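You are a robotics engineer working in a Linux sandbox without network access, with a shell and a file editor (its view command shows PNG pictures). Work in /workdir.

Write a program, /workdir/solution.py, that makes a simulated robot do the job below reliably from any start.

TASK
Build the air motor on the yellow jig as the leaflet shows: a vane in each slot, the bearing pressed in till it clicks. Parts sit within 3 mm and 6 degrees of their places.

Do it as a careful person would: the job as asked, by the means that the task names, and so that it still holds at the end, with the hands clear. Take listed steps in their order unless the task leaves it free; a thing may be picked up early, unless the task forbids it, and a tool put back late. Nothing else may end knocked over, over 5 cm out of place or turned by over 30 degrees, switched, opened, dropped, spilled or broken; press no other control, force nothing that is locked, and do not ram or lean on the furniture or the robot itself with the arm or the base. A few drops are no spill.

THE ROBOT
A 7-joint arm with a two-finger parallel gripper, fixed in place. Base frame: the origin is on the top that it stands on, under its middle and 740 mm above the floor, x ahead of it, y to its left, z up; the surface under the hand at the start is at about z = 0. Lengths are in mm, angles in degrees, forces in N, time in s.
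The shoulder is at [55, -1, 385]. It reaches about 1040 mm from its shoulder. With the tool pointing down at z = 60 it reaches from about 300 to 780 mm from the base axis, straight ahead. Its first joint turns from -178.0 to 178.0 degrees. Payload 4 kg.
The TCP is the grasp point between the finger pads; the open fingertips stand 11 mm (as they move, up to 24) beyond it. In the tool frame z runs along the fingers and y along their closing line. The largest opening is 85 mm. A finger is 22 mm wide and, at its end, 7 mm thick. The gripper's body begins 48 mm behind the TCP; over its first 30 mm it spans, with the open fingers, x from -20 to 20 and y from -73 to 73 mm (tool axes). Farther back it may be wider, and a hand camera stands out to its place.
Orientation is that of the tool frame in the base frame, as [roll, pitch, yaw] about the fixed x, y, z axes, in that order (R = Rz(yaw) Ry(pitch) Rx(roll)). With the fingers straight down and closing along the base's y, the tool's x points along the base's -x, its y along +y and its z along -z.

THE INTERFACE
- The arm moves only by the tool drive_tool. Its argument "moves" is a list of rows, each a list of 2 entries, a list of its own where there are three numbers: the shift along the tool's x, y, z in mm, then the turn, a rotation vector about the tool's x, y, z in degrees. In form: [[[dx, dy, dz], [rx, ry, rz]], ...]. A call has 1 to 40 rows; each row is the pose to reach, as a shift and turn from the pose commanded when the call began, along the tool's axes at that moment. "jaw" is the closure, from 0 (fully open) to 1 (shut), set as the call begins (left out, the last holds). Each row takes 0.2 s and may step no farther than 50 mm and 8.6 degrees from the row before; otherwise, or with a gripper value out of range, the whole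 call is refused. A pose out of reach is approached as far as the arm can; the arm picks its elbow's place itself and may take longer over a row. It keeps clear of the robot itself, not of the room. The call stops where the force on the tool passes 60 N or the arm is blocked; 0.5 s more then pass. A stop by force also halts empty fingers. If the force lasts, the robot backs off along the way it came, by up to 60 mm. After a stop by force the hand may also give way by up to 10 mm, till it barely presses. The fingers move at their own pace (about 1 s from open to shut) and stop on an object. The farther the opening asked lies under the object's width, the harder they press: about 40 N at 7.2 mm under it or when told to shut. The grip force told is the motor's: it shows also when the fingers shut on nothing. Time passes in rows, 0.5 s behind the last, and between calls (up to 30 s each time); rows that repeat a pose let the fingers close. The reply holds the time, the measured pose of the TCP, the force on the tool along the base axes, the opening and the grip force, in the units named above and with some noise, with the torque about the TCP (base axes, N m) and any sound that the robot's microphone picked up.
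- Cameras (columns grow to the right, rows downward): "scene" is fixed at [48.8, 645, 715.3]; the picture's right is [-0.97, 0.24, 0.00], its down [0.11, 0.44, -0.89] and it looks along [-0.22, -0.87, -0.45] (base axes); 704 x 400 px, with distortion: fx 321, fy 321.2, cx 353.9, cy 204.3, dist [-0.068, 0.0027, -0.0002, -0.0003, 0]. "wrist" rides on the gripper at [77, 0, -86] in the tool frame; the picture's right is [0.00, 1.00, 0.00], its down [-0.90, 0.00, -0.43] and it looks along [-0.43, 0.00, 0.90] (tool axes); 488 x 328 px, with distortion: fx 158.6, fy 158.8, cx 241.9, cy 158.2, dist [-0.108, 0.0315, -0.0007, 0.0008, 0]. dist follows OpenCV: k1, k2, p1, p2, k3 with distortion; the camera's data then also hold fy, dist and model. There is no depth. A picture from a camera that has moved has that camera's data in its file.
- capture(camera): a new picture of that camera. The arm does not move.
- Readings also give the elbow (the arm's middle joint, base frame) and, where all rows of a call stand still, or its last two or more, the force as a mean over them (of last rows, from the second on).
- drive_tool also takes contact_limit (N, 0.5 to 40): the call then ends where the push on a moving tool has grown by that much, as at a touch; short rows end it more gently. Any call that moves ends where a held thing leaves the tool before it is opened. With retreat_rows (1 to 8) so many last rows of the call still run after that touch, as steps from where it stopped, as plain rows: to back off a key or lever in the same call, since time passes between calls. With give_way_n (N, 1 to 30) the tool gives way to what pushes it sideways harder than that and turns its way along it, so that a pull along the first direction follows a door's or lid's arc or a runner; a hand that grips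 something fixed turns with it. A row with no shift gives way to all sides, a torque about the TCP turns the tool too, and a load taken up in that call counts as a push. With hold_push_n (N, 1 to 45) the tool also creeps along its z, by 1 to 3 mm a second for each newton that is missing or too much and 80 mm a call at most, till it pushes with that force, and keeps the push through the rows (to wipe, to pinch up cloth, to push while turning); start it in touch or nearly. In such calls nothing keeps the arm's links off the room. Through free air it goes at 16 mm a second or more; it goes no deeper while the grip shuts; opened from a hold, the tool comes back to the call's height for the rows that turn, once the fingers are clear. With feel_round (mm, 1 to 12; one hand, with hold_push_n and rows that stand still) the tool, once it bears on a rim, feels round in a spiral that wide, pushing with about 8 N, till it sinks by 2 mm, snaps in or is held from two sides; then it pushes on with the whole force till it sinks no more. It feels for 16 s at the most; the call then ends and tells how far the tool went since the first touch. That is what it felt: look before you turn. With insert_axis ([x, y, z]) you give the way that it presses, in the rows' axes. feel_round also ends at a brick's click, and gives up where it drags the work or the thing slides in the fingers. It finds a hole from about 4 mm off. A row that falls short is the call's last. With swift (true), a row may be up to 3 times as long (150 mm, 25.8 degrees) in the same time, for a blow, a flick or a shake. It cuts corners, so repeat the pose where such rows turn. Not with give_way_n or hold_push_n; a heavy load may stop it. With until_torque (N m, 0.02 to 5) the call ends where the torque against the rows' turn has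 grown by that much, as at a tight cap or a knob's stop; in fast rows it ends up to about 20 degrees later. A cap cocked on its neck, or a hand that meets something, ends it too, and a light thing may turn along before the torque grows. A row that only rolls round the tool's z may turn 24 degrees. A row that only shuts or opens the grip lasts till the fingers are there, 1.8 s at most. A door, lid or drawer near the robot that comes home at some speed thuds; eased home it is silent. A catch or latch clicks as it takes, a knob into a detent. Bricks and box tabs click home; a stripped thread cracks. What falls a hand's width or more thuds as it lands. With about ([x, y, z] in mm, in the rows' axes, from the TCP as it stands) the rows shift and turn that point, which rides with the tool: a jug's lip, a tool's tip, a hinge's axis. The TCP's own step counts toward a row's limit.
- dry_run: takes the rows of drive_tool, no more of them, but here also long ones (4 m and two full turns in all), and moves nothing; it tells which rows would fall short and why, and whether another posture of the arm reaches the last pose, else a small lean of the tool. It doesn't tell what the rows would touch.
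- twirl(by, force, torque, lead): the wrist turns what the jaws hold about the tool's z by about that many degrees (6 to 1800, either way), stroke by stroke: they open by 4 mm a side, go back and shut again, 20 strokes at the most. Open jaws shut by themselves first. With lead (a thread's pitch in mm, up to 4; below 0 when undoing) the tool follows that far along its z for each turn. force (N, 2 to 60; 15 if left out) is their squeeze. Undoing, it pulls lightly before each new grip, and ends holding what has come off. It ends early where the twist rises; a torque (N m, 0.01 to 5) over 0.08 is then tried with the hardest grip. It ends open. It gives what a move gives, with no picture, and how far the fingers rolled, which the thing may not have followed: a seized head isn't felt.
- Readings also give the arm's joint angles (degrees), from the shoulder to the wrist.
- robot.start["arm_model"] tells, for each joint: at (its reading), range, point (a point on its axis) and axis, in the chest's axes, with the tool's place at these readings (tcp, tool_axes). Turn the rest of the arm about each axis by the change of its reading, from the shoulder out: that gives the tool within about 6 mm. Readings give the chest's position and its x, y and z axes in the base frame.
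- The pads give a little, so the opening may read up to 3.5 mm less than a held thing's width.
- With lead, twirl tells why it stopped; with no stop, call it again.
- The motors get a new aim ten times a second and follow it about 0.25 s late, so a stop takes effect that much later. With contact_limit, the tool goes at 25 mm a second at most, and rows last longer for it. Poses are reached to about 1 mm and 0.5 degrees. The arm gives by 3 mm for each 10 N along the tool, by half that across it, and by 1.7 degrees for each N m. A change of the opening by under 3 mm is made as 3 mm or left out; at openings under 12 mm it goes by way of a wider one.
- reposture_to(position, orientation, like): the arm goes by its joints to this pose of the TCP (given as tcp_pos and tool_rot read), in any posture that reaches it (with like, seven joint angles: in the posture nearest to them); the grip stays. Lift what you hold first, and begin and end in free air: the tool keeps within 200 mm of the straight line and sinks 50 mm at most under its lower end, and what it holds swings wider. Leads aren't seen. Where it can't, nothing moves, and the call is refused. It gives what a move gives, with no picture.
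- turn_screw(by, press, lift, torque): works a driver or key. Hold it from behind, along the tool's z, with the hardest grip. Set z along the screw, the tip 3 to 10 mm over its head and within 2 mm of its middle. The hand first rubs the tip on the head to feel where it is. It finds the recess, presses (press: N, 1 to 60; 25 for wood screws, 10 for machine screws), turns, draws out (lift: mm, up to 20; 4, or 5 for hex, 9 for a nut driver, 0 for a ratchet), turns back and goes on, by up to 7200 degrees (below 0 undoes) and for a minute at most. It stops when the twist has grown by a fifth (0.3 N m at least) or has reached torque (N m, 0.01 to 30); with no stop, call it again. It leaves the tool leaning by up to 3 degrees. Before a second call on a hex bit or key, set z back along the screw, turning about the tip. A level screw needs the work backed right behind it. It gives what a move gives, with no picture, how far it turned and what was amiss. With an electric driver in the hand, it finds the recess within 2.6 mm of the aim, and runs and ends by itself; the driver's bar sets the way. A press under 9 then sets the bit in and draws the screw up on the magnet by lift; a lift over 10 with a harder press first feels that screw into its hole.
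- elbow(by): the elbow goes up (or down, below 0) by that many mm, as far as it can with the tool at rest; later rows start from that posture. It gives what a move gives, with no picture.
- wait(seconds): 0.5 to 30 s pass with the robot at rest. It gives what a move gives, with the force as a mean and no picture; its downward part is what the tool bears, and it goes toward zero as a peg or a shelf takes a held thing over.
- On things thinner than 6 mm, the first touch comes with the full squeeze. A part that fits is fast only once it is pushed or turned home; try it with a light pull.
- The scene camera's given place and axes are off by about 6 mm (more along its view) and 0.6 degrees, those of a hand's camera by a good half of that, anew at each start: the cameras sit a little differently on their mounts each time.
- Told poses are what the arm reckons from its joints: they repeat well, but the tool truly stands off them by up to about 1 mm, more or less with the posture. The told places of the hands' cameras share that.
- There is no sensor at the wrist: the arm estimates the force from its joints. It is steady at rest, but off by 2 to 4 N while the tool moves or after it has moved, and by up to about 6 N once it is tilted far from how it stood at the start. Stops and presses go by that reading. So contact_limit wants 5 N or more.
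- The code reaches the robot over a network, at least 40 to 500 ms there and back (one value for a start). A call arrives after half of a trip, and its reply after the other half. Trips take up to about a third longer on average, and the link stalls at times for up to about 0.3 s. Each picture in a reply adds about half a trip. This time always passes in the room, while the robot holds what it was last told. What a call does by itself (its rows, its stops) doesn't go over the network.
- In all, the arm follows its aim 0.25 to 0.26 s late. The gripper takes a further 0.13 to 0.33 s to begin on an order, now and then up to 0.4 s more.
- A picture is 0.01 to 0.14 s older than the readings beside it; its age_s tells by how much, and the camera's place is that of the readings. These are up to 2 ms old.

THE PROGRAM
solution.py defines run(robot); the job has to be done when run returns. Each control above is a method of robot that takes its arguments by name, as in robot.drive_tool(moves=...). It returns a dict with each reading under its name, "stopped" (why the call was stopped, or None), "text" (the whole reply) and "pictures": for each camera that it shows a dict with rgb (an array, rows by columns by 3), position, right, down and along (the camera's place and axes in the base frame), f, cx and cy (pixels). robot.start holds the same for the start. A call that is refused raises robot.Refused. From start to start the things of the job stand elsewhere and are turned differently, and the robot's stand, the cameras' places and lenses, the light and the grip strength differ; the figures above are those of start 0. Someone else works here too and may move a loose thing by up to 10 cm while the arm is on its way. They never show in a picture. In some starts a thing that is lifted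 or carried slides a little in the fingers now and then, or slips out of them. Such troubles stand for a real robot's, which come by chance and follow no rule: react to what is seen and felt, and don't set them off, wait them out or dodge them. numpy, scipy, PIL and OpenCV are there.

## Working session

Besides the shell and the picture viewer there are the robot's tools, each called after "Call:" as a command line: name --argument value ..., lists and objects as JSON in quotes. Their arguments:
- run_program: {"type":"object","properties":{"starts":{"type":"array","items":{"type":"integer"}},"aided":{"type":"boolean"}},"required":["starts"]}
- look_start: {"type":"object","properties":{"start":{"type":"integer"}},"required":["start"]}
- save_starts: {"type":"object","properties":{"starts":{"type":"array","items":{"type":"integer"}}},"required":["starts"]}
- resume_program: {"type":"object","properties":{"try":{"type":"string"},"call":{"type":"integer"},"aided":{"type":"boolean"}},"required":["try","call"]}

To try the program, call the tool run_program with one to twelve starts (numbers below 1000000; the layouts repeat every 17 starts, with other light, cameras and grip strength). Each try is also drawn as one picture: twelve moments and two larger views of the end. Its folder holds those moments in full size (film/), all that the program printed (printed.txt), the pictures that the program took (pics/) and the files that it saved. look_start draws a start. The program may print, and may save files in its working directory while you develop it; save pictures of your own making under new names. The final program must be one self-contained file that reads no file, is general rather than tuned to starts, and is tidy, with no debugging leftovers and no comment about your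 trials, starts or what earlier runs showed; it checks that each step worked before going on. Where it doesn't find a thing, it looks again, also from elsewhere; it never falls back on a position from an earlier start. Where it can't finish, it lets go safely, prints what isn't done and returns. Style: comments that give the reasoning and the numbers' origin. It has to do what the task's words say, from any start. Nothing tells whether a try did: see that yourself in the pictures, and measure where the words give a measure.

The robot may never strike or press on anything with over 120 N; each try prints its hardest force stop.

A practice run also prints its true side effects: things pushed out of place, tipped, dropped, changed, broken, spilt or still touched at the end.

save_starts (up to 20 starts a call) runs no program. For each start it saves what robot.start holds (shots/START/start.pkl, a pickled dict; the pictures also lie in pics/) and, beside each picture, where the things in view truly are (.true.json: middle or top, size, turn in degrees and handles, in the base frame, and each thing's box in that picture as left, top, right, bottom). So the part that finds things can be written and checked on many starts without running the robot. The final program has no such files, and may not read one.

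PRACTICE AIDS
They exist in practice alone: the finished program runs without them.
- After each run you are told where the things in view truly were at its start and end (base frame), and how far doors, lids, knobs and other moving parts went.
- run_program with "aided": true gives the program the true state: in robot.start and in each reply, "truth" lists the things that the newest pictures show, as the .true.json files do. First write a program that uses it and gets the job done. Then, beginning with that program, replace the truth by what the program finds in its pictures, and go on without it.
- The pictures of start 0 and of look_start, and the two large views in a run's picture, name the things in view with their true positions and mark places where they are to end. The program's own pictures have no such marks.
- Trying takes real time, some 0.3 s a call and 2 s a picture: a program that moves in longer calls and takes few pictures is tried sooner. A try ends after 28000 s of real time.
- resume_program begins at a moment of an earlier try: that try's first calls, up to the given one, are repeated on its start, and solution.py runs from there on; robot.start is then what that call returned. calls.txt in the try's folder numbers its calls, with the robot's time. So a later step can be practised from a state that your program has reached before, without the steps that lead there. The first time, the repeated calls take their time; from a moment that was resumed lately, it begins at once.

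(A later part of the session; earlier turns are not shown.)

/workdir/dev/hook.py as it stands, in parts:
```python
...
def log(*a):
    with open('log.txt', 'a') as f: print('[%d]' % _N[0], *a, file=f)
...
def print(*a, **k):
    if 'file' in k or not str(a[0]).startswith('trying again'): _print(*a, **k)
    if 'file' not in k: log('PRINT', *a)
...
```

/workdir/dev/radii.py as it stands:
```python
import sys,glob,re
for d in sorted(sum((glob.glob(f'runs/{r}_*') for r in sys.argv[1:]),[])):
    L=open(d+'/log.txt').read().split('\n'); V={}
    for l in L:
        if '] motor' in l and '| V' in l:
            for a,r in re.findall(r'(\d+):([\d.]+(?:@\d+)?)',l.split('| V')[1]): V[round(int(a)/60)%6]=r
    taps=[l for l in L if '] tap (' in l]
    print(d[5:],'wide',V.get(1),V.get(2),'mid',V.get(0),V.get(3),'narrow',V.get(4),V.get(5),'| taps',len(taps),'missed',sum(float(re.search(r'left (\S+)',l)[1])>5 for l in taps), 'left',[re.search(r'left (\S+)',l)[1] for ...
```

```bash
cd /workdir; cat > dev/sum2.py <<'EOF'
import sys,glob,re
for d in sorted(glob.glob(f'runs/{sys.argv[1]}_*')):
    o=[]
    for l in open(d+'/log.txt'):
        if 'PRINT' in l:
            s=l.split('PRINT')[1].strip().replace('trying again: ','!').replace('the ','')[:30]
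            if 'dropped' not in s: o.append(s)
        elif 'DROP' in l: o.append('\n    '+l[:l.index(']')+1]+'DROP '+l.split(' at ')[1].strip())
        elif 'left the tool' in l: o.append('SLIP')
        elif re.search(r'\] measure (rotor|cyl|end|bear)',l):
            m=re.search(r'measure (\S)[a-z ]*\[([^\]]*)\] \S+ share (\S+) (tilt \d+)?',l); t=re.search(r'true-est \[([^\]]*)\] yaw (\S+) tilt (\d+)',l)
            if float(m[3])<.58: o.append('-%s'%m[3][1:]+('(e%.0f t%s)'%(sum(float(x)**2 for x in t[1].split())**.5,t[3]) if t and sum(float(x)**2 for x in t[1].split())<25**2 else '')); continue
            o.append('%s(z%.0f %s %s%s)'%(m[1].upper(),float(m[2].split()[2]),m[3][1:],(m[4] or '').replace('tilt ','t'),' e%.0f/t%s'%(sum(float(x)**2 for x in t[1].split())**.5,t[3]) if t else ''))
        elif '] set_in' in l and float(re.search(r'left (\S+)',l)[1])>2.5: o.append('x')
        elif 'survey {' in l: o.append('S')
        elif re.search(r'\] turn -?\d',l): o.append('T'+l.split()[2])
    print(d[5:],' '.join(o)[:int(sys.argv[2]) if len(sys.argv)>2 else 900])
EOF
python3 dev/sum2.py 036; python3 dev/radii.py 036
```

```text
036_start0 S R(z38 .66  e1/t0) 
    [20]DROP rot-tumble -.15 S R(z18 .71 t90 e0/t90) R(z19 .61 t92 e2/t90) x R(z57 .78  e1/t0) C(z19 .94  e0/t0) 
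    [39]DROP cyl-tumble -.19 S C(z27 .92 t90 e0/t90) C(z27 .93 t90 e0/t90) C(z19 .91 ) C(z62 .86  e1/t180) E(z8 .84 ) 
    [94]DROP end-tumble -.11 S E(z8 .82 ) E(z88 .77  e0/t0) B(z4 .82  e0/t0) 
    [112]DROP bea-motor B(z100 .94  e1/t0) B(z93 .96  e1/t0) The motor is built.
036_start10 S R(z38 .79  e1/t0) 
    [19]DROP rot-tumble -.43 S R(z18 .64 t90 e2/t90) R(z18 .63 t90 e1/t90) R(z58 .86  e1/t0) C(z19 .99  e0/t0) 
    [38]DROP cyl-tumble -.12 S C(z27 .94 t90 e1/t90) C(z19 .97  e0/t0) C(z62 .88  e1/t0) T6 T-181 T-4 E(z8 .95  e1/t0) 
    [90]DROP end-motor -.26 -.20 -.03 S E(z8 .95 t180 e1/t180) -.43(e9 t0) S E(z8 .90  e1/t0) E(z88 .87  e1/t0) B(z4 .00  e1/t0) 
    [124]DROP bea-edge -.37 -.43 -.04 S B(z4 .00  e1/t180) B(z93 .97 ) The motor is built.
036_start12 S R(z38 .85  e1/t0) 
    [19]DROP rot-motor -.26 -.32 -.13 S R(z18 .60 t90 e1/t90) R(z20 .68 t91 e2/t90) R(z58 .90  e1/t0) C(z19 .98  e1/t0) !fingers didn't shut on cylind -.14 S C(z19 .99  e1/t0) C(z62 .86  e1/t0) T-180 T60 E(z8 .90  e2/t0) 
    [89]DROP end-tumble -.04 S E(z8 .92  e1/t0) E(z88 .76  e1/t0) B(z4 .95  e1/t0) 
    [107]DROP bea-motor B(z100 .98  e2/t0) B(z94 .99  e2/t0) The motor is built.
036_start13 S R(z38 .88  e1/t0) 
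    [19]DROP rot-tumble -.23 S R(z18 .73 t90 e1/t90) R(z58 .86  e1/t0) C(z19 .96  e0/t0) 
    [36]DROP cyl-tumble -.02 S -.42 C(z27 .93 t90 e0/t90) C(z27 .91 t90 e1/t90) C(z27 .89 t90 e1/t90) C(z19 .92  e1/t0) C(z61 .85  e1/t0) E(z8 .79  e1/t0) 
    [88]DROP end-edge -.26 -.25 -.03 S E(z14 .66 t14 e1/t16) E(z8 .84  e1/t0) E(z88 .85  e0/t0) B(z4 .92  e1/t0) SLIP !fingers didn't shut on bearin B(z4 .90  e0/t0) B(z92 .93  e1/t0) The motor is built.
036_start2 S R(z46 .82  e1/t0) 
    [19]DROP rot-tumble -.29 S R(z17 .69 t90 e1/t90) R(z58 .88  e1/t0) C(z19 .99  e1/t0) 
    [36]DROP cyl-edge -.52 -.42 -.08 S C(z25 .89 t15 e0/t15) C(z19 .99  e1/t0) C(z61 .94  e0/t0) T-4 E(z8 .90  e1/t0) 
    [88]DROP end-tumble -.02 S E(z8 .85  e1/t0) E(z88 .86  e0/t0) B(z4 .98  e0/t0) 
    [106]DROP bea-motor -.43 -.37 -.07 S B(z4 .96  e1/t0) B(z93 .99  e0/t0) The motor is built.
036_start5 S R(z38 .78  e1/t0) 
    [19]DROP rot-motor R(z80 .68 t11 e1/t12) x R(z58 .89  e1/t0) C(z19 .98  e1/t0) 
    [26]DROP cyl-tumble -.16 S C(z27 .74 t90 e1/t90) -.28(e22 t90) S C(z27 .83 t90 e1/t90) C(z19 .99  e0/t0) C(z62 .91  e1/t0) E(z8 .96  e1/t0) 
    [84]DROP end-motor -.30 -.20 -.02 S E(z8 .97 t180 e1/t180) -.30(e15 t0) S E(z8 .90  e1/t0) E(z88 .86  e1/t0) B(z4 .99  e1/t0) 
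    [118]DROP bea-motor B(z93 .99  e1/t0) The motor is built.
036_start7 S R(z38 .90  e1/t0) 
    [19]DROP rot-tumble -.22 S R(z18 .60 t90 e2/t90) R(z18 .66 t90 e1/t90) R(z58 .89  e0/t0) C(z19 .97  e1/t0) 
    [38]DROP cyl-tumble -.22 S C(z27 .90 t90 e0/t90) C(z27 .87 t90 e0/t90) C(z27 .83 t90 e1/t90) C(z27 .90 t90 e1/t90) C(z19 .93  e1/t0) C(z62 .89  e1/t0) E(z8 .79  e1/t0) 
    [97]DROP end-motor -.53(e7 t30) -.39(e4 t30) -.02 S -.26 -.20 -.23 S -.25 -.23 -.21 Stopped: can't find end plate.
036_start8 S R(z38 .86  e1/t0) 
    [19]DROP rot-tumble -.18 S -.46(e4 t90) -.26 R(z18 .75 t90 e1/t90) R(z18 .67 t90 e1/t90) R(z57 .88  e1/t0) C(z19 .90  e1/t0) 
    [42]DROP cyl-tumble -.17 S C(z27 .93 t90 e1/t90) C(z27 .88 t90 e1/t90) C(z19 .95  e0/t0) C(z61 .88  e0/t0) T-5 T-179 T-5 E(z8 .94  e1/t0) 
    [96]DROP end-tumble -.12 S E(z8 .96  e1/t0) E(z88 .88  e1/t0) B(z4 .97  e1/t0) 
    [114]DROP bea-edge -.15 S B(z4 .93  e1/t0) B(z92 .98  e1/t0) The motor is built.
036_start0 wide 13.6 13.3 mid 14.9 16.3 narrow 14.9 None | taps 8 missed 1 left []
036_start10 wide 13.6 13.3 mid 13.5 14.1 narrow 13.3 12.4 | taps 7 missed 1 left []
036_start12 wide 13.3 12.6 mid 16.3 15.6 narrow 13.3 12.6 | taps 6 missed 0 left []
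036_start13 wide 14.3 13.6 mid 13.5 13.5 narrow 12.4 12.6 | taps 6 missed 0 left []
036_start2 wide 14.6 13.3 mid 14.1 14.1 narrow 13.3 14.6 | taps 6 missed 0 left []
036_start5 wide 12.4 12.4 mid 14.9 14.9 narrow 14.6 13.6 | taps 6 missed 0 left []
036_start7 wide 12.4 13.3 mid 14.2 12.7 narrow 14.6 13.6 | taps 8 missed 1 left []
036_start8 wide 12.4 12.4 mid 14.1 12.7 narrow 13.6 13.3 | taps 6 missed 0 left []
```

```bash
cd /workdir && ls src dev runs | head -150 && wc -l src/*.py && cat dev/final.sh dev/mk.sh
```

```text
dev:
dv.py
e1.py
e10.py
e11.py
e12.py
e13.py
e14.py
e15.py
e16.py
e17.py
e2.py
e3.py
e4.py
e5.py
e6.py
e7.py
e8.py
e9.py
ed.py
final.sh
fix1.pkl
hook.py
joints.py
lay.py
lib0.py
lib1.py
m.png
m1.png
mk.sh
mont.py
mount1.pkl
moved.py
moved2.py
ov.py
ov_s.png
ov_w.png
prof.pkl
radii.py
src_v1
src_v2
strays.pkl
sum.py
sum2.py
t1.py
t10.py
t11.py
t12.py
t13.py
t14.py
t15.py
t16.py
t17.py
t18.py
t19.py
t2.py
t20.py
t21.py
t22.py
t23.py
t24.py
t25.py
t26.py
t27.py
t28.py
t29.py
t3.py
t30.py
t31.py
t32.py
t33.py
t34.py
t35.py
t36.py
t37.py
t38.py
t39.py
t4.py
t40.py
t41.py
t5.py
t6.py
t7.py
t8.py
vis0.py

runs:
002_start1
003_start1
004_start1
005_start1
006_start1
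007_start1
008_start1
009_start1
010_start1
011_start1
011_start8
011_start9
012_start0
012_start2
012_start3
012_start4
012_start5
012_start6
012_start7
013_start10
013_start11
013_start12
013_start13
013_start14
013_start15
013_start16
014_start0
015_start0
016_start0
017_start0
018_start0
019_start0
020_start4
020_start6
021_start0
021_start1
021_start2
021_start3
021_start4
021_start5
021_start6
021_start7
021_start8
021_start9
022_start1
022_start2
022_start4
022_start6
023_start10
023_start11
023_start12
023_start13
023_start14
023_start15
023_start16
023_start8
024_start11
025_start1
025_start3
026_start1
026_start3
026_start4
026_start6
  191 src/10_head.py
  272 src/20_view.py
   94 src/30_jig.py
   96 src/35_parts.py
  201 src/36_kinds.py
   98 src/37_chart.py
  201 src/40_arm.py
   56 src/50_setup.py
  244 src/60_bench.py
  448 src/70_job.py
 1901 total
#!/bin/bash
# final build: no dev lines, no hook
cd /workdir; cat src/[1-8]*.py | grep -v '# dev$' > solution.py; python3 -m py_compile solution.py && echo built final; grep -n 'log(\|truth\|# dev' solution.py
#!/bin/bash
# usage: mk.sh [experiment file]  -> solution.py with dev hooks
cd /workdir; cat src/[1-8]*.py dev/hook.py $1 > solution.py; python3 -m py_compile solution.py && echo built
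```

```bash
cd /workdir && for d in runs/036_*; do echo == $d; grep "] motor\|] turn" $d/log.txt | cut -c1-260; done; python3 dev/radii.py 036
```

```text
== runs/036_start0
[20]   hold first share 0.17 shift [-0.3  1.1 -0.2] turn [ 1.1  0.  -1.9] | true-est [-0.2 -0.7  0. ] yaw -1 tilt 1
[39]   hold first share 0.61 shift [-0.3  0.7 -0.2] turn [-0.9  0.   1.5] | true-est [ 0.3  0.  -0. ] yaw -0 tilt 0
[56]   hold first share 0.70 shift [-0.2  0.5 -0. ] turn [ 0.  -0.  -0.1] | true-est [ 0.2 -0.  -0. ] yaw -180 tilt 180
[60] motor [ 0.  -0.3] yaw 0.0 share 0.79 [-7, -4, -5, -9, -6, -4] litter 0 [] | V 
[64] motor [-0.1 -0.2] yaw 2.3 share 0.76 [37, -5, -5, -11, -5, -4] litter 0 ['62:14.0'] | V 62:13.6
[68] motor [0.1 0. ] yaw 1.0 share 0.81 [45, 49, -5, -9, -5, -5] litter 0 ['60:14.0', '120:13.0'] | V 62:13.6 120:13.3
[72] motor [0.1 0.1] yaw 1.6 share 0.85 [47, 48, -5, -10, -5, 41] litter 0 ['61:14.0', '121:13.0', '1:14.0'] | V 5:14.9 62:13.6 120:13.3
[76] motor [0.3 0.3] yaw 2.0 share 0.86 [44, 47, -5, -9, -7, 42] litter 0 ['62:14.0', '122:13.5', '2:14.0'] | V 5:14.9 62:13.6 120:13.3
[83] motor [0.2 0.3] yaw 1.5 share 0.85 [48, 49, 40, -6, -7, 43] litter 0 ['61:14.0', '121:13.5', '181:16.0', '1:14.0'] | V 5:14.9 62:13.6 120:13.3 180:16.3
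[87] motor [0.4 0. ] yaw 1.7 share 0.91 [48, 47, 40, 36, -5, 44] litter 0 ['61:14.0', '121:13.5', '181:15.5', '241:14.0', '1:14.5'] | V 5:14.9 62:13.6 120:13.3 180:16.3 244:14.9
[91] motor [0.4 0.1] yaw 1.9 share 0.88 [47, 46, 39, 31, 32, 39] litter 0 ['61:14.0', '121:13.5', '181:15.5', '241:14.0', '301:13.0', '1:14.5'] 
[94]   hold first share 0.64 shift [-0.3  0.7 -0.4] turn [ 0.2 -0.  -0.2] 
[107]   hold first share 0.77 shift [-0.   0.1 -0. ] turn [-0.  -0.   0.9] 
[112]   hold first share 0.93 shift [-0.5  0.3 -0. ] turn [-0.  0.  0.] | true-est [ 0.5 -0.1 -0. ] yaw 13 tilt 0
[115]   hold first share 0.92 shift [ 0.1  0.3 -0. ] turn [-0.  0.  0.] 
== runs/036_start10
[19]   hold first share 0.70 shift [-1.7  0.5  1. ] turn [ 0.7 -0.   1.2] | true-est [ 0.3 -0.1 -0. ] yaw -0 tilt 1
[38]   hold first share 0.77 shift [-3.   0.2  1.7] turn [-0.7 -0.  -1.2] | true-est [ 0.2 -0.5  0. ] yaw -1 tilt 0
[53]   hold first share 0.53 shift [-0.8  0.8  0. ] turn [ 0.  -0.   1.1] | true-est [-0.5 -0.3 -0. ] yaw -0 tilt 0
[57] motor [0.1 0. ] yaw -6.3 share 0.89 [-1, -1, -1, 0, 0, 0] litter 0 [] | V 
[57] turn 6 w 9.7 err [0.1 0.1 0.7] F [-1.5, -1.7, 1.6] [0.18, -0.3, 0.23]
[59] motor [ 0.2 -0. ] yaw 0.9 share 0.88 [0, -2, -1, 0, -1, 0] litter 0 [] | V 
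[63] motor [-0.5 -0.2] yaw 1.0 share 0.84 [44, -1, -1, 0, -1, 0] litter 0 ['61:15.5'] | V 59:15.5
[63] turn -181 w 9.7 err [-0.4 -0.2  0.3] F [0.7, -0.1, 1.5] [-0.13, -0.04, 0.18]
[65] motor [-0.1 -0.4] yaw 3.7 share 0.78 [-1, 0, -1, 41, -1, -1] litter 0 ['243:12.5'] | V 245:13.6
[69] motor [-0.  -0.5] yaw 4.3 share 0.79 [44, -1, -1, 41, 0, 0] litter 0 ['64:13.0', '244:13.5'] | V 63:13.0 245:13.6
[69] turn -4 w 9.7 err [-0.4 -0.4 -0.1] F [0.7, -0.1, 0.5] [0.23, -0.09, 0.04]
[71] motor [ 0.2 -0.5] yaw -0.2 share 0.87 [38, -1, -1, 38, 0, 0] litter 0 ['59:13.0', '239:12.5'] | V 57:13.6 241:13.3
[75] motor [-0.2 -0.5] yaw 0.7 share 0.81 [43, 38, 0, 43, 0, 0] litter 0 ['60:13.0', '120:12.5', '240:12.5'] | V 57:13.6 120:13.3 241:13.3
[79] motor [ 0.1 -0.6] yaw 0.4 share 0.78 [39, 38, -1, 41, -1, 47] litter 0 ['60:13.0', '120:13.0', '240:13.5', '0:13.0'] | V 57:13.6 120:13.3 241:13.3 359:13.5
[83] motor [ 0.1 -0.5] yaw 0.7 share 0.78 [43, 37, 36, 36, 0, 49] litter 0 ['60:13.5', '120:13.0', '180:14.0', '240:12.5', '0:13.0'] | V 57:13.6 120:13.3 182:14.1 241:13.3 359:13.5
[87] motor [ 0.  -0.5] yaw 1.1 share 0.79 [44, 39, 43, 40, 36, 44] litter 0 ['61:13.0', '121:12.5', '181:14.0', '241:13.0', '301:12.0', '1:13.5'] | V 57:13.6 120:13.3 182:14.1 241:13.3 301:12.4 359:13.5
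[90]   hold first share 0.94 shift [-0.4  0.1 -0. ] turn [-0.  -0.  -0.3] | true-est [-0.3 -0.3  0.5] yaw 1 tilt 0
[119]   hold first share 0.75 shift [-0.6 -0.3 -0. ] turn [ 0.  -0.   0.2] | true-est [-0.3 -1.1  0.5] yaw -0 tilt 0
[124]   hold first share 0.91 shift [-0.5  0.  -0. ] turn [-0. -0.  0.] | true-est [ 0.3 -0.7 -0. ] yaw 13 tilt 0
[141]   hold first share 0.91 shift [-0.  -0.1 -0. ] turn [ 0.  0. -0.] | true-est [ 0.3 -0.5 -0. ] yaw 2 tilt 180
== runs/036_start12
[19]   hold first share 0.62 shift [-1.2  0.7  0. ] turn [-0.   0.  -0.8] | true-est [ 1.1  0.6 -0. ] yaw 1 tilt 0
[54]   hold first share 0.91 shift [-0.9  0.1  0.2] turn [ 0.1 -0.   0.6] | true-est [ 0.6 -0.3 -0. ] yaw -0 tilt 0
[58] motor [ 0. -0.] yaw -0.2 share 0.88 [-1, -1, -1, -1, -2, -1] litter 0 [] | V 
[62] motor [-0.1  0.2] yaw -0.1 share 0.88 [-1, 33, 0, -1, -1, 0] litter 0 ['119:15.0'] | V 117:15.5
[62] turn -180 w 9.6 err [ 0.4  0.3 -0.1] F [0.1, 0.3, 2.6] [0.12, 0.05, 0.04]
[64] motor [-0.3  0.4] yaw -0.7 share 0.90 [-2, -2, -1, -1, 42, -1] litter 0 ['299:12.5'] | V 305:14.3
[68] motor [-0.2 -0.1] yaw 0.2 share 0.84 [-1, 27, -2, -1, 38, -1] litter 0 ['120:17.0', '300:13.0'] | V 119:17.5 305:14.3
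[68] turn 60 w 9.6 err [ 0.2  0.1 -0.5] F [0.9, 1.1, 2.0] [0.0, -0.12, -0.04]
[70] motor [-0.3  0.4] yaw -3.4 share 0.88 [-1, -2, 36, -1, -1, 36] litter 0 ['176:14.5', '356:14.5'] | V 171:15.6 358:15.6
[74] motor [-0.3  0.3] yaw -3.3 share 0.83 [-2, 29, 33, -1, -1, 36] litter 0 ['116:13.0', '176:15.0', '356:14.0'] | V 113:12.6 174:16.3 358:15.6
[78] motor [-0.2  0.2] yaw -3.4 share 0.81 [36, 31, 37, -1, -1, 38] litter 0 ['56:13.0', '116:13.0', '176:14.0', '356:14.5'] | V 0:16.3 59:13.3 113:12.6 171:15.6
[82] motor [-0.1  0.4] yaw -2.9 share 0.79 [32, 30, 36, -1, 35, 35] litter 0 ['57:12.5', '117:13.0', '177:14.0', '297:11.5', '357:14.5'] | V 0:16.3 59:13.3 113:12.6 171:15.6 299:12.6
[86] motor [-0.   0.2] yaw -3.0 share 0.77 [27, 32, 36, 35, 36, 37] litter 0 ['56:13.0', '116:13.5', '176:14.0', '236:12.0', '296:11.5', '356:14.5'] | V 0:16.3 59:13.3 113:12.6 171:15.6 236:13.3 299:12.6
[89]   hold first share 0.62 shift [-0.1 -0.1 -0.1] turn [ 2.8 -0.  -2.3] | true-est [ 1.1  0.8 -0.5] yaw 1 tilt 0
[102]   hold first share 0.65 shift [-0.2  0.   0. ] turn [ 0.  -0.   0.2] | true-est [1.2 0.1 0.5] yaw 1 tilt 0
[107]   hold first share 0.97 shift [-0.8  0.1 -0. ] turn [-0.  0.  0.] | true-est [ 0.4  0.  -0. ] yaw -14 tilt 0
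[110]   hold first share 0.98 shift [-0.4 -0.   0. ] turn [ 0.   0.  -2.8] | true-est [ 0.5  0.1 -1.5] yaw -4 tilt 0
== runs/036_start13
[19]   hold first share 0.65 shift [-0.3  0.   0.2] turn [-0.  -0.  -0.1] | true-est [0.5 0.1 0. ] yaw 0 tilt 0
[36]   hold first share 0.67 shift [-1.9  0.2  1.1] turn [-2.  -0.  -3.4] | true-est [ 0.  -0.8 -0. ] yaw -1 tilt 0
[57]   hold first share 0.82 shift [-0.2  0.3 -0. ] turn [ 0.   0.  -0.1] | true-est [ 0.4 -1.   0. ] yaw 0 tilt 0
[61] motor [ 0.3 -0.4] yaw -2.7 share 0.90 [-2, -1, -2, -2, -3, -2] litter 0 [] | V 
[65] motor [ 0.2 -0.2] yaw -2.8 share 0.91 [-3, 54, -3, -1, -3, -2] litter 0 ['117:13.0'] | V 116:14.6
[69] motor [ 0.4 -0.3] yaw -2.0 share 0.91 [49, 55, -2, -3, -3, -2] litter 0 ['57:14.5', '117:13.0'] | V 51:14.3 116:14.6
[73] motor [-0.  -0.2] yaw -2.2 share 0.88 [48, 56, 53, -2, -3, -2] litter 0 ['57:14.5', '117:13.0', '177:12.5'] | V 51:14.3 116:14.6 176:14.2
[77] motor [0.2 0.2] yaw -2.8 share 0.80 [51, 56, 52, -1, -3, 42] litter 0 ['57:14.0', '117:13.0', '177:13.0', '357:12.5'] | V 55:14.3 116:13.6 176:13.5 354:14.2
[81] motor [-0.2  0.1] yaw -3.6 share 0.86 [50, 55, 55, -2, 32, 42] litter 0 ['56:14.0', '116:13.0', '176:13.0', '296:12.5', '356:12.5'] | V 55:14.3 116:13.6 176:13.5 298:12.6 356:13.5
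[85] motor [0.1 0.3] yaw -2.3 share 0.84 [45, 64, 52, 35, 33, 40] litter 0 ['57:14.0', '117:13.0', '177:13.0', '237:13.0', '297:12.5', '357:12.5'] | V 55:14.3 116:13.6 176:13.5 240:12.4 298:12.6 356:13.5
[88]   hold first share 0.90 shift [ 0.2  0.4 -0. ] turn [0. 0. 0.] | true-est [ 0.2 -0.6  0.5] yaw -0 tilt 0
[107]   hold first share 0.63 shift [ 0.6  0.1 -0.2] turn [-0.7  0.  -2. ] | true-est [1.  0.  0.5] yaw 0 tilt 0
[114]   hold first share 0.99 shift [0.2 0.  0. ] turn [ 0.  0. -0.] | true-est [ 0.2 -1.1 -0. ] yaw 12 tilt 0
== runs/036_start2
[19]   hold first share 0.77 shift [-0.7  0.6  0.4] turn [-0.4 -0.  -0.7] | true-est [0.4 0.5 0. ] yaw -1 tilt 1
[36]   hold first share 0.91 shift [-0.6  0.4  0.1] turn [-0.   0.  -0.2] | true-est [ 0.4 -0.4 -0. ] yaw -0 tilt 0
[55]   hold first share 0.93 shift [-0.4  0.3 -0. ] turn [-0.   0.  -1.1] | true-est [ 0.7 -0.7 -0. ] yaw 1 tilt 0
[59] motor [ 0.4 -0.1] yaw 3.5 share 0.93 [-2, -1, -1, -1, -1, -1] litter 0 [] | V 
[63] motor [ 0.1 -0.7] yaw 3.6 share 0.91 [38, 0, -1, 0, 0, 0] litter 0 ['63:14.0'] | V 63:14.9
[67] motor [-0.  -0.3] yaw 3.7 share 0.84 [46, 45, -1, 0, -1, 0] litter 0 ['63:13.5', '123:13.0'] | V 63:14.9 125:13.2
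[71] motor [-0.1 -0.7] yaw 4.4 share 0.79 [41, 47, -1, -1, 0, 42] litter 0 ['64:14.0', '124:13.0', '4:13.0'] | V 5:14.2 63:14.9 125:13.2
[71] turn -4 w 9.7 err [-0.6  0.3 -0.7] F [-1.0, -0.3, -3.2] [0.14, -0.26, 0.0]
[73] motor [-0.3 -0.2] yaw -0.7 share 0.83 [38, 37, -1, -1, -1, 38] litter 0 ['59:14.0', '119:13.0', '359:13.5'] | V 59:14.6 120:13.3 359:14.1
[77] motor [-0.1 -0.3] yaw -0.7 share 0.78 [38, 35, 30, -1, -1, 40] litter 0 ['59:14.0', '119:13.0', '179:13.0', '359:13.0'] | V 59:14.6 120:13.3 180:14.1 359:14.1
[81] motor [0.1 0.1] yaw -1.7 share 0.71 [38, 41, 40, -1, 32, 38] litter 0 ['58:13.5', '118:13.0', '178:13.5', '298:14.0', '358:13.0'] | V 59:14.6 120:13.3 180:14.1 299:14.6 359:14.1
[85] motor [0.2 0. ] yaw -0.7 share 0.73 [38, 37, 35, 32, 32, 40] litter 0 ['59:13.5', '119:13.0', '179:13.5', '239:12.5', '299:14.5', '359:13.5'] | V 59:14.6 120:13.3 180:14.1 239:13.3 299:14.6 359:14.1
[88]   hold first share 0.66 shift [-0.5  0.2 -0.6] turn [ 0. -0. -0.] | true-est [ 0.5 -0.4  0.5] yaw 1 tilt 0
[101]   hold first share 0.85 shift [0.2 0.1 0. ] turn [ 0.  -0.   1.7] | true-est [ 0.4  0.2 -0.5] yaw -3 tilt 0
[106]   hold first share 1.00 shift [-0.5 -0.1 -0.1] turn [-0. -0.  0.] | true-est [-0.1 -0.3  0. ] yaw -13 tilt 0
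[123]   hold first share 0.92 shift [-1.1  0.2  0.4] turn [0. 0. 0.] | true-est [-0.5  0.3 -0. ] yaw -1 tilt 0
== runs/036_start5
[19]   hold first share 0.63 shift [-0.8  0.9 -0. ] turn [-0.  -0.   0.8] | true-est [-0.7  0.7 -0. ] yaw -1 tilt 0
[26]   hold first share 0.90 shift [-2.4  0.1  1.4] turn [ 0.1 -0.   0.1] | true-est [-0.9 -0.  -0. ] yaw -0 tilt 0
[53]   hold first share 0.83 shift [-0.4 -0.1 -0.1] turn [ 0.1  0.  -0.6] | true-est [ 0.  -0.2 -0. ] yaw 0 tilt 0
[57] motor [ 0.  -0.4] yaw 0.0 share 0.82 [-1, 0, -1, 0, 0, -1] litter 0 [] | V 
[61] motor [ 0.3 -0.3] yaw -0.3 share 0.83 [41, -1, -1, 0, -1, 0] litter 0 ['59:13.0'] | V 60:13.6
[65] motor [ 0.4 -0.3] yaw -0.0 share 0.81 [39, 31, -1, 0, -1, 0] litter 0 ['59:12.5', '119:13.5'] | V 60:13.6 121:13.6
[69] motor [ 0.7 -0.5] yaw -0.5 share 0.88 [42, 29, 44, 0, -1, 0] litter 0 ['59:13.0', '119:13.5', '179:14.0'] | V 60:12.6 121:13.3 182:15.6
[73] motor [ 0.  -0.6] yaw -0.3 share 0.88 [35, 32, 36, 0, -1, 36] litter 0 ['59:13.0', '119:13.5', '179:14.0', '359:15.5'] | V 60:13.3 121:12.6 182:14.1 357:15.6
[77] motor [ 0.2 -0.1] yaw 0.1 share 0.83 [37, 35, 43, -1, 42, 38] litter 0 ['60:12.5', '120:13.5', '180:14.5', '300:11.5', '0:15.0'] | V 60:12.4 121:12.4 182:14.9 300:13.3 357:14.9
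[81] motor [ 0.6 -0.4] yaw 0.4 share 0.74 [36, 35, 40, 41, 45, 34] litter 0 ['60:12.5', '120:13.5', '180:14.5', '240:13.5', '300:12.5', '0:15.0'] | V 60:12.4 121:12.4 182:14.9 239:14.6 296:13.6 357:14.9
[84]   hold first share 0.91 shift [-0.3  0.6 -0. ] turn [ 0. -0. -1.] | true-est [-0.9 -0.1  0.5] yaw -0 tilt 0
[113]   hold first share 0.74 shift [-0.   0.6 -0. ] turn [-0.   0.   0.2] | true-est [-0.7  0.4  0.5] yaw 2 tilt 0
[118]   hold first share 0.93 shift [-0.5  0.1  0. ] turn [0. 0. 0.] | true-est [-1.1 -0.4 -0. ] yaw 13 tilt 0
== runs/036_start7
[19]   hold first share 0.79 shift [-1.5  0.3  0.8] turn [ 0.1 -0.   0.1] | true-est [ 0.1 -0.6 -0. ] yaw -1 tilt 1
[38]   hold first share 0.73 shift [-2.4  0.6  1.4] turn [ 1.1 -0.   2. ] | true-est [ 0.8  0.3 -0. ] yaw -0 tilt 0
[59]   hold first share 0.82 shift [-0.3  0.2 -0. ] turn [-0.   0.  -0.3] | true-est [ 0.1 -0.2 -0. ] yaw 1 tilt 0
[63] motor [-0.1 -0.3] yaw -1.3 share 0.91 [-3, -1, -3, -3, 0, -1] litter 0 [] | V 
[67] motor [ 0.3 -0.4] yaw -0.7 share 0.90 [-2, 34, -3, -2, -1, -2] litter 0 ['119:14.0'] | V 119:14.6
[71] motor [ 0.1 -0.3] yaw -0.4 share 0.91 [31, 31, -3, -1, -1, -2] litter 0 ['59:12.5', '119:14.0'] | V 59:13.3 119:13.6
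[75] motor [ 0.3 -0.3] yaw -0.4 share 0.88 [35, 31, 28, -2, -3, -1] litter 0 ['59:12.5', '119:14.0', '179:12.5'] | V 59:12.6 119:14.3 176:13.5
[79] motor [ 0.6 -0.4] yaw -0.5 share 0.88 [31, 33, 28, -3, -2, -1] litter 0 ['59:12.5', '119:13.5', '179:11.5'] | V 59:12.6 119:14.3 176:13.5
[86] motor [ 0.  -0.6] yaw -1.1 share 0.90 [32, 32, 29, -3, -1, 41] litter 0 ['58:12.5', '118:14.0', '178:12.0', '358:13.5'] | V 59:13.6 119:14.6 176:12.8 357:14.1
[90] motor [-0.1 -0. ] yaw -1.3 share 0.87 [32, 32, 26, -2, 39, 43] litter 0 ['58:13.0', '118:14.0', '178:11.5', '298:12.5', '358:13.5'] | V 59:12.4 119:13.3 300:13.6 357:14.2
[94] motor [ 0.3 -0.1] yaw -0.1 share 0.81 [32, 36, 28, 35, 38, 42] litter 0 ['59:13.0', '119:13.0', '179:11.5', '239:13.0', '299:12.5', '359:13.5'] | V 59:12.4 119:13.3 176:12.7 241:14.6 300:13.6 357:14.2
[97]   hold first share 0.83 shift [ 0.2  0.8 -0. ] turn [-0.  0.  0.] | true-est [ 0.2 -0.5  0.5] yaw -2 tilt 0
== runs/036_start8
[19]   hold first share 0.69 shift [-0.4 -0.6  0.2] turn [ 0.8 -0.   1.4] | true-est [0.2 0.2 0. ] yaw -0 tilt 0
[42]   hold first share 0.72 shift [-1.4  0.6  0.8] turn [ 0.2 -0.   0.4] | true-est [-0.1 -0.2  0. ] yaw 1 tilt 0
[59]   hold first share 0.80 shift [-0.5  0.5 -0. ] turn [-0.  -0.   0.2] | true-est [-0.2 -0.2 -0. ] yaw 1 tilt 0
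[63] motor [ 0.4 -0.1] yaw 4.9 share 0.86 [-1, -2, -3, -2, -1, -2] litter 0 [] | V 
[63] turn -5 w 9.7 err [-0.  -0.4  0.4] F [2.2, 1.2, -0.4] [0.02, 0.11, 0.28]
[65] motor [ 0.3 -0. ] yaw -0.5 share 0.90 [-1, -1, -1, 0, -1, -2] litter 0 [] | V 
[69] motor [0.4 0.1] yaw -1.6 share 0.87 [49, -2, -2, -1, -1, -2] litter 0 ['118:12.5'] | V 117:13.6
[73] motor [0.4 0.1] yaw -1.3 share 0.90 [51, -2, -1, -1, -1, 38] litter 0 ['118:13.0', '58:17.5'] | V 56:18.4 117:13.6
[73] turn -179 w 9.7 err [ 0.1  0.  -0.4] F [1.5, 1.4, -1.6] [-0.21, -0.05, -0.02]
[75] motor [0.2 0.1] yaw 5.3 share 0.91 [-1, -3, 34, 38, -1, -1] litter 0 ['245:13.0', '305:13.5'] | V 246:13.9 305:13.2
[75] turn -5 w 9.7 err [ 0.2  0.1 -0.6] F [0.9, 0.5, 0.6] [-0.07, -0.07, -0.01]
[77] motor [0.  0.3] yaw 0.4 share 0.88 [0, -1, 32, 39, -1, -1] litter 0 ['240:13.5', '300:13.5'] | V 242:13.6 301:13.3
[81] motor [ 0.2 -0.1] yaw 0.3 share 0.91 [-1, -1, 33, 38, -2, 41] litter 0 ['240:13.5', '300:13.0', '60:13.0'] | V 57:12.4 242:13.6 297:13.6
[85] motor [ 0.3 -0.1] yaw -0.3 share 0.87 [54, -2, 40, 36, -1, 44] litter 0 ['119:12.5', '239:13.5', '299:13.5', '59:13.0'] | V 57:12.4 121:12.4 242:13.6 301:13.3
[89] motor [0.5 0.2] yaw -0.3 share 0.83 [54, 52, 38, 38, -1, 49] litter 0 ['119:12.5', '179:12.5', '239:13.5', '299:13.5', '59:12.0'] | V 57:12.4 121:12.4 181:12.7 242:13.6 301:13.3
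[93] motor [ 0.4 -0.1] yaw -0.9 share 0.84 [49, 46, 32, 35, 44, 46] litter 0 ['119:12.5', '179:12.5', '239:13.0', '299:13.0', '359:13.0', '59:13.0'] | V 57:12.4 121:12.4 181:12.7 242:13.6 301:13.3 358:14.1
[96]   hold first share 0.88 shift [ 0.1 -0.1  0.2] turn [-0.1  0.   0. ] | true-est [-0.4  0.2 -0.5] yaw 2 tilt 0
[109]   hold first share 0.80 shift [ 0.5  0.6 -0. ] turn [-0.   0.   3.3] | true-est [-0.1 -0.7 -0.5] yaw 1 tilt 0
[114]   hold first share 0.92 shift [-0.   0.1 -0. ] turn [0. 0. 0.] | true-est [-0.1 -0.2 -0. ] yaw -11 tilt 0
[127]   hold first share 0.94 shift [-0.4  0.2 -0.1] turn [ 0. -0. -0.] | true-est [-0.8 -0.2 -0. ] yaw -11 tilt 0
036_start0 wide 13.6 13.3 mid 14.9 16.3 narrow 14.9 None | taps 8 missed 1 left []
036_start10 wide 13.6 13.3 mid 13.5 14.1 narrow 13.3 12.4 | taps 7 missed 1 left []
036_start12 wide 13.3 12.6 mid 16.3 15.6 narrow 13.3 12.6 | taps 6 missed 0 left []
036_start13 wide 14.3 13.6 mid 13.5 13.5 narrow 12.4 12.6 | taps 6 missed 0 left []
036_start2 wide 14.6 13.3 mid 14.1 14.1 narrow 13.3 14.6 | taps 6 missed 0 left []
036_start5 wide 12.4 12.4 mid 14.9 14.9 narrow 14.6 13.6 | taps 6 missed 0 left []
036_start7 wide 12.4 13.3 mid 14.2 12.7 narrow 14.6 13.6 | taps 8 missed 1 left []
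036_start8 wide 12.4 12.4 mid 14.1 12.7 narrow 13.6 13.3 | taps 6 missed 0 left []
```

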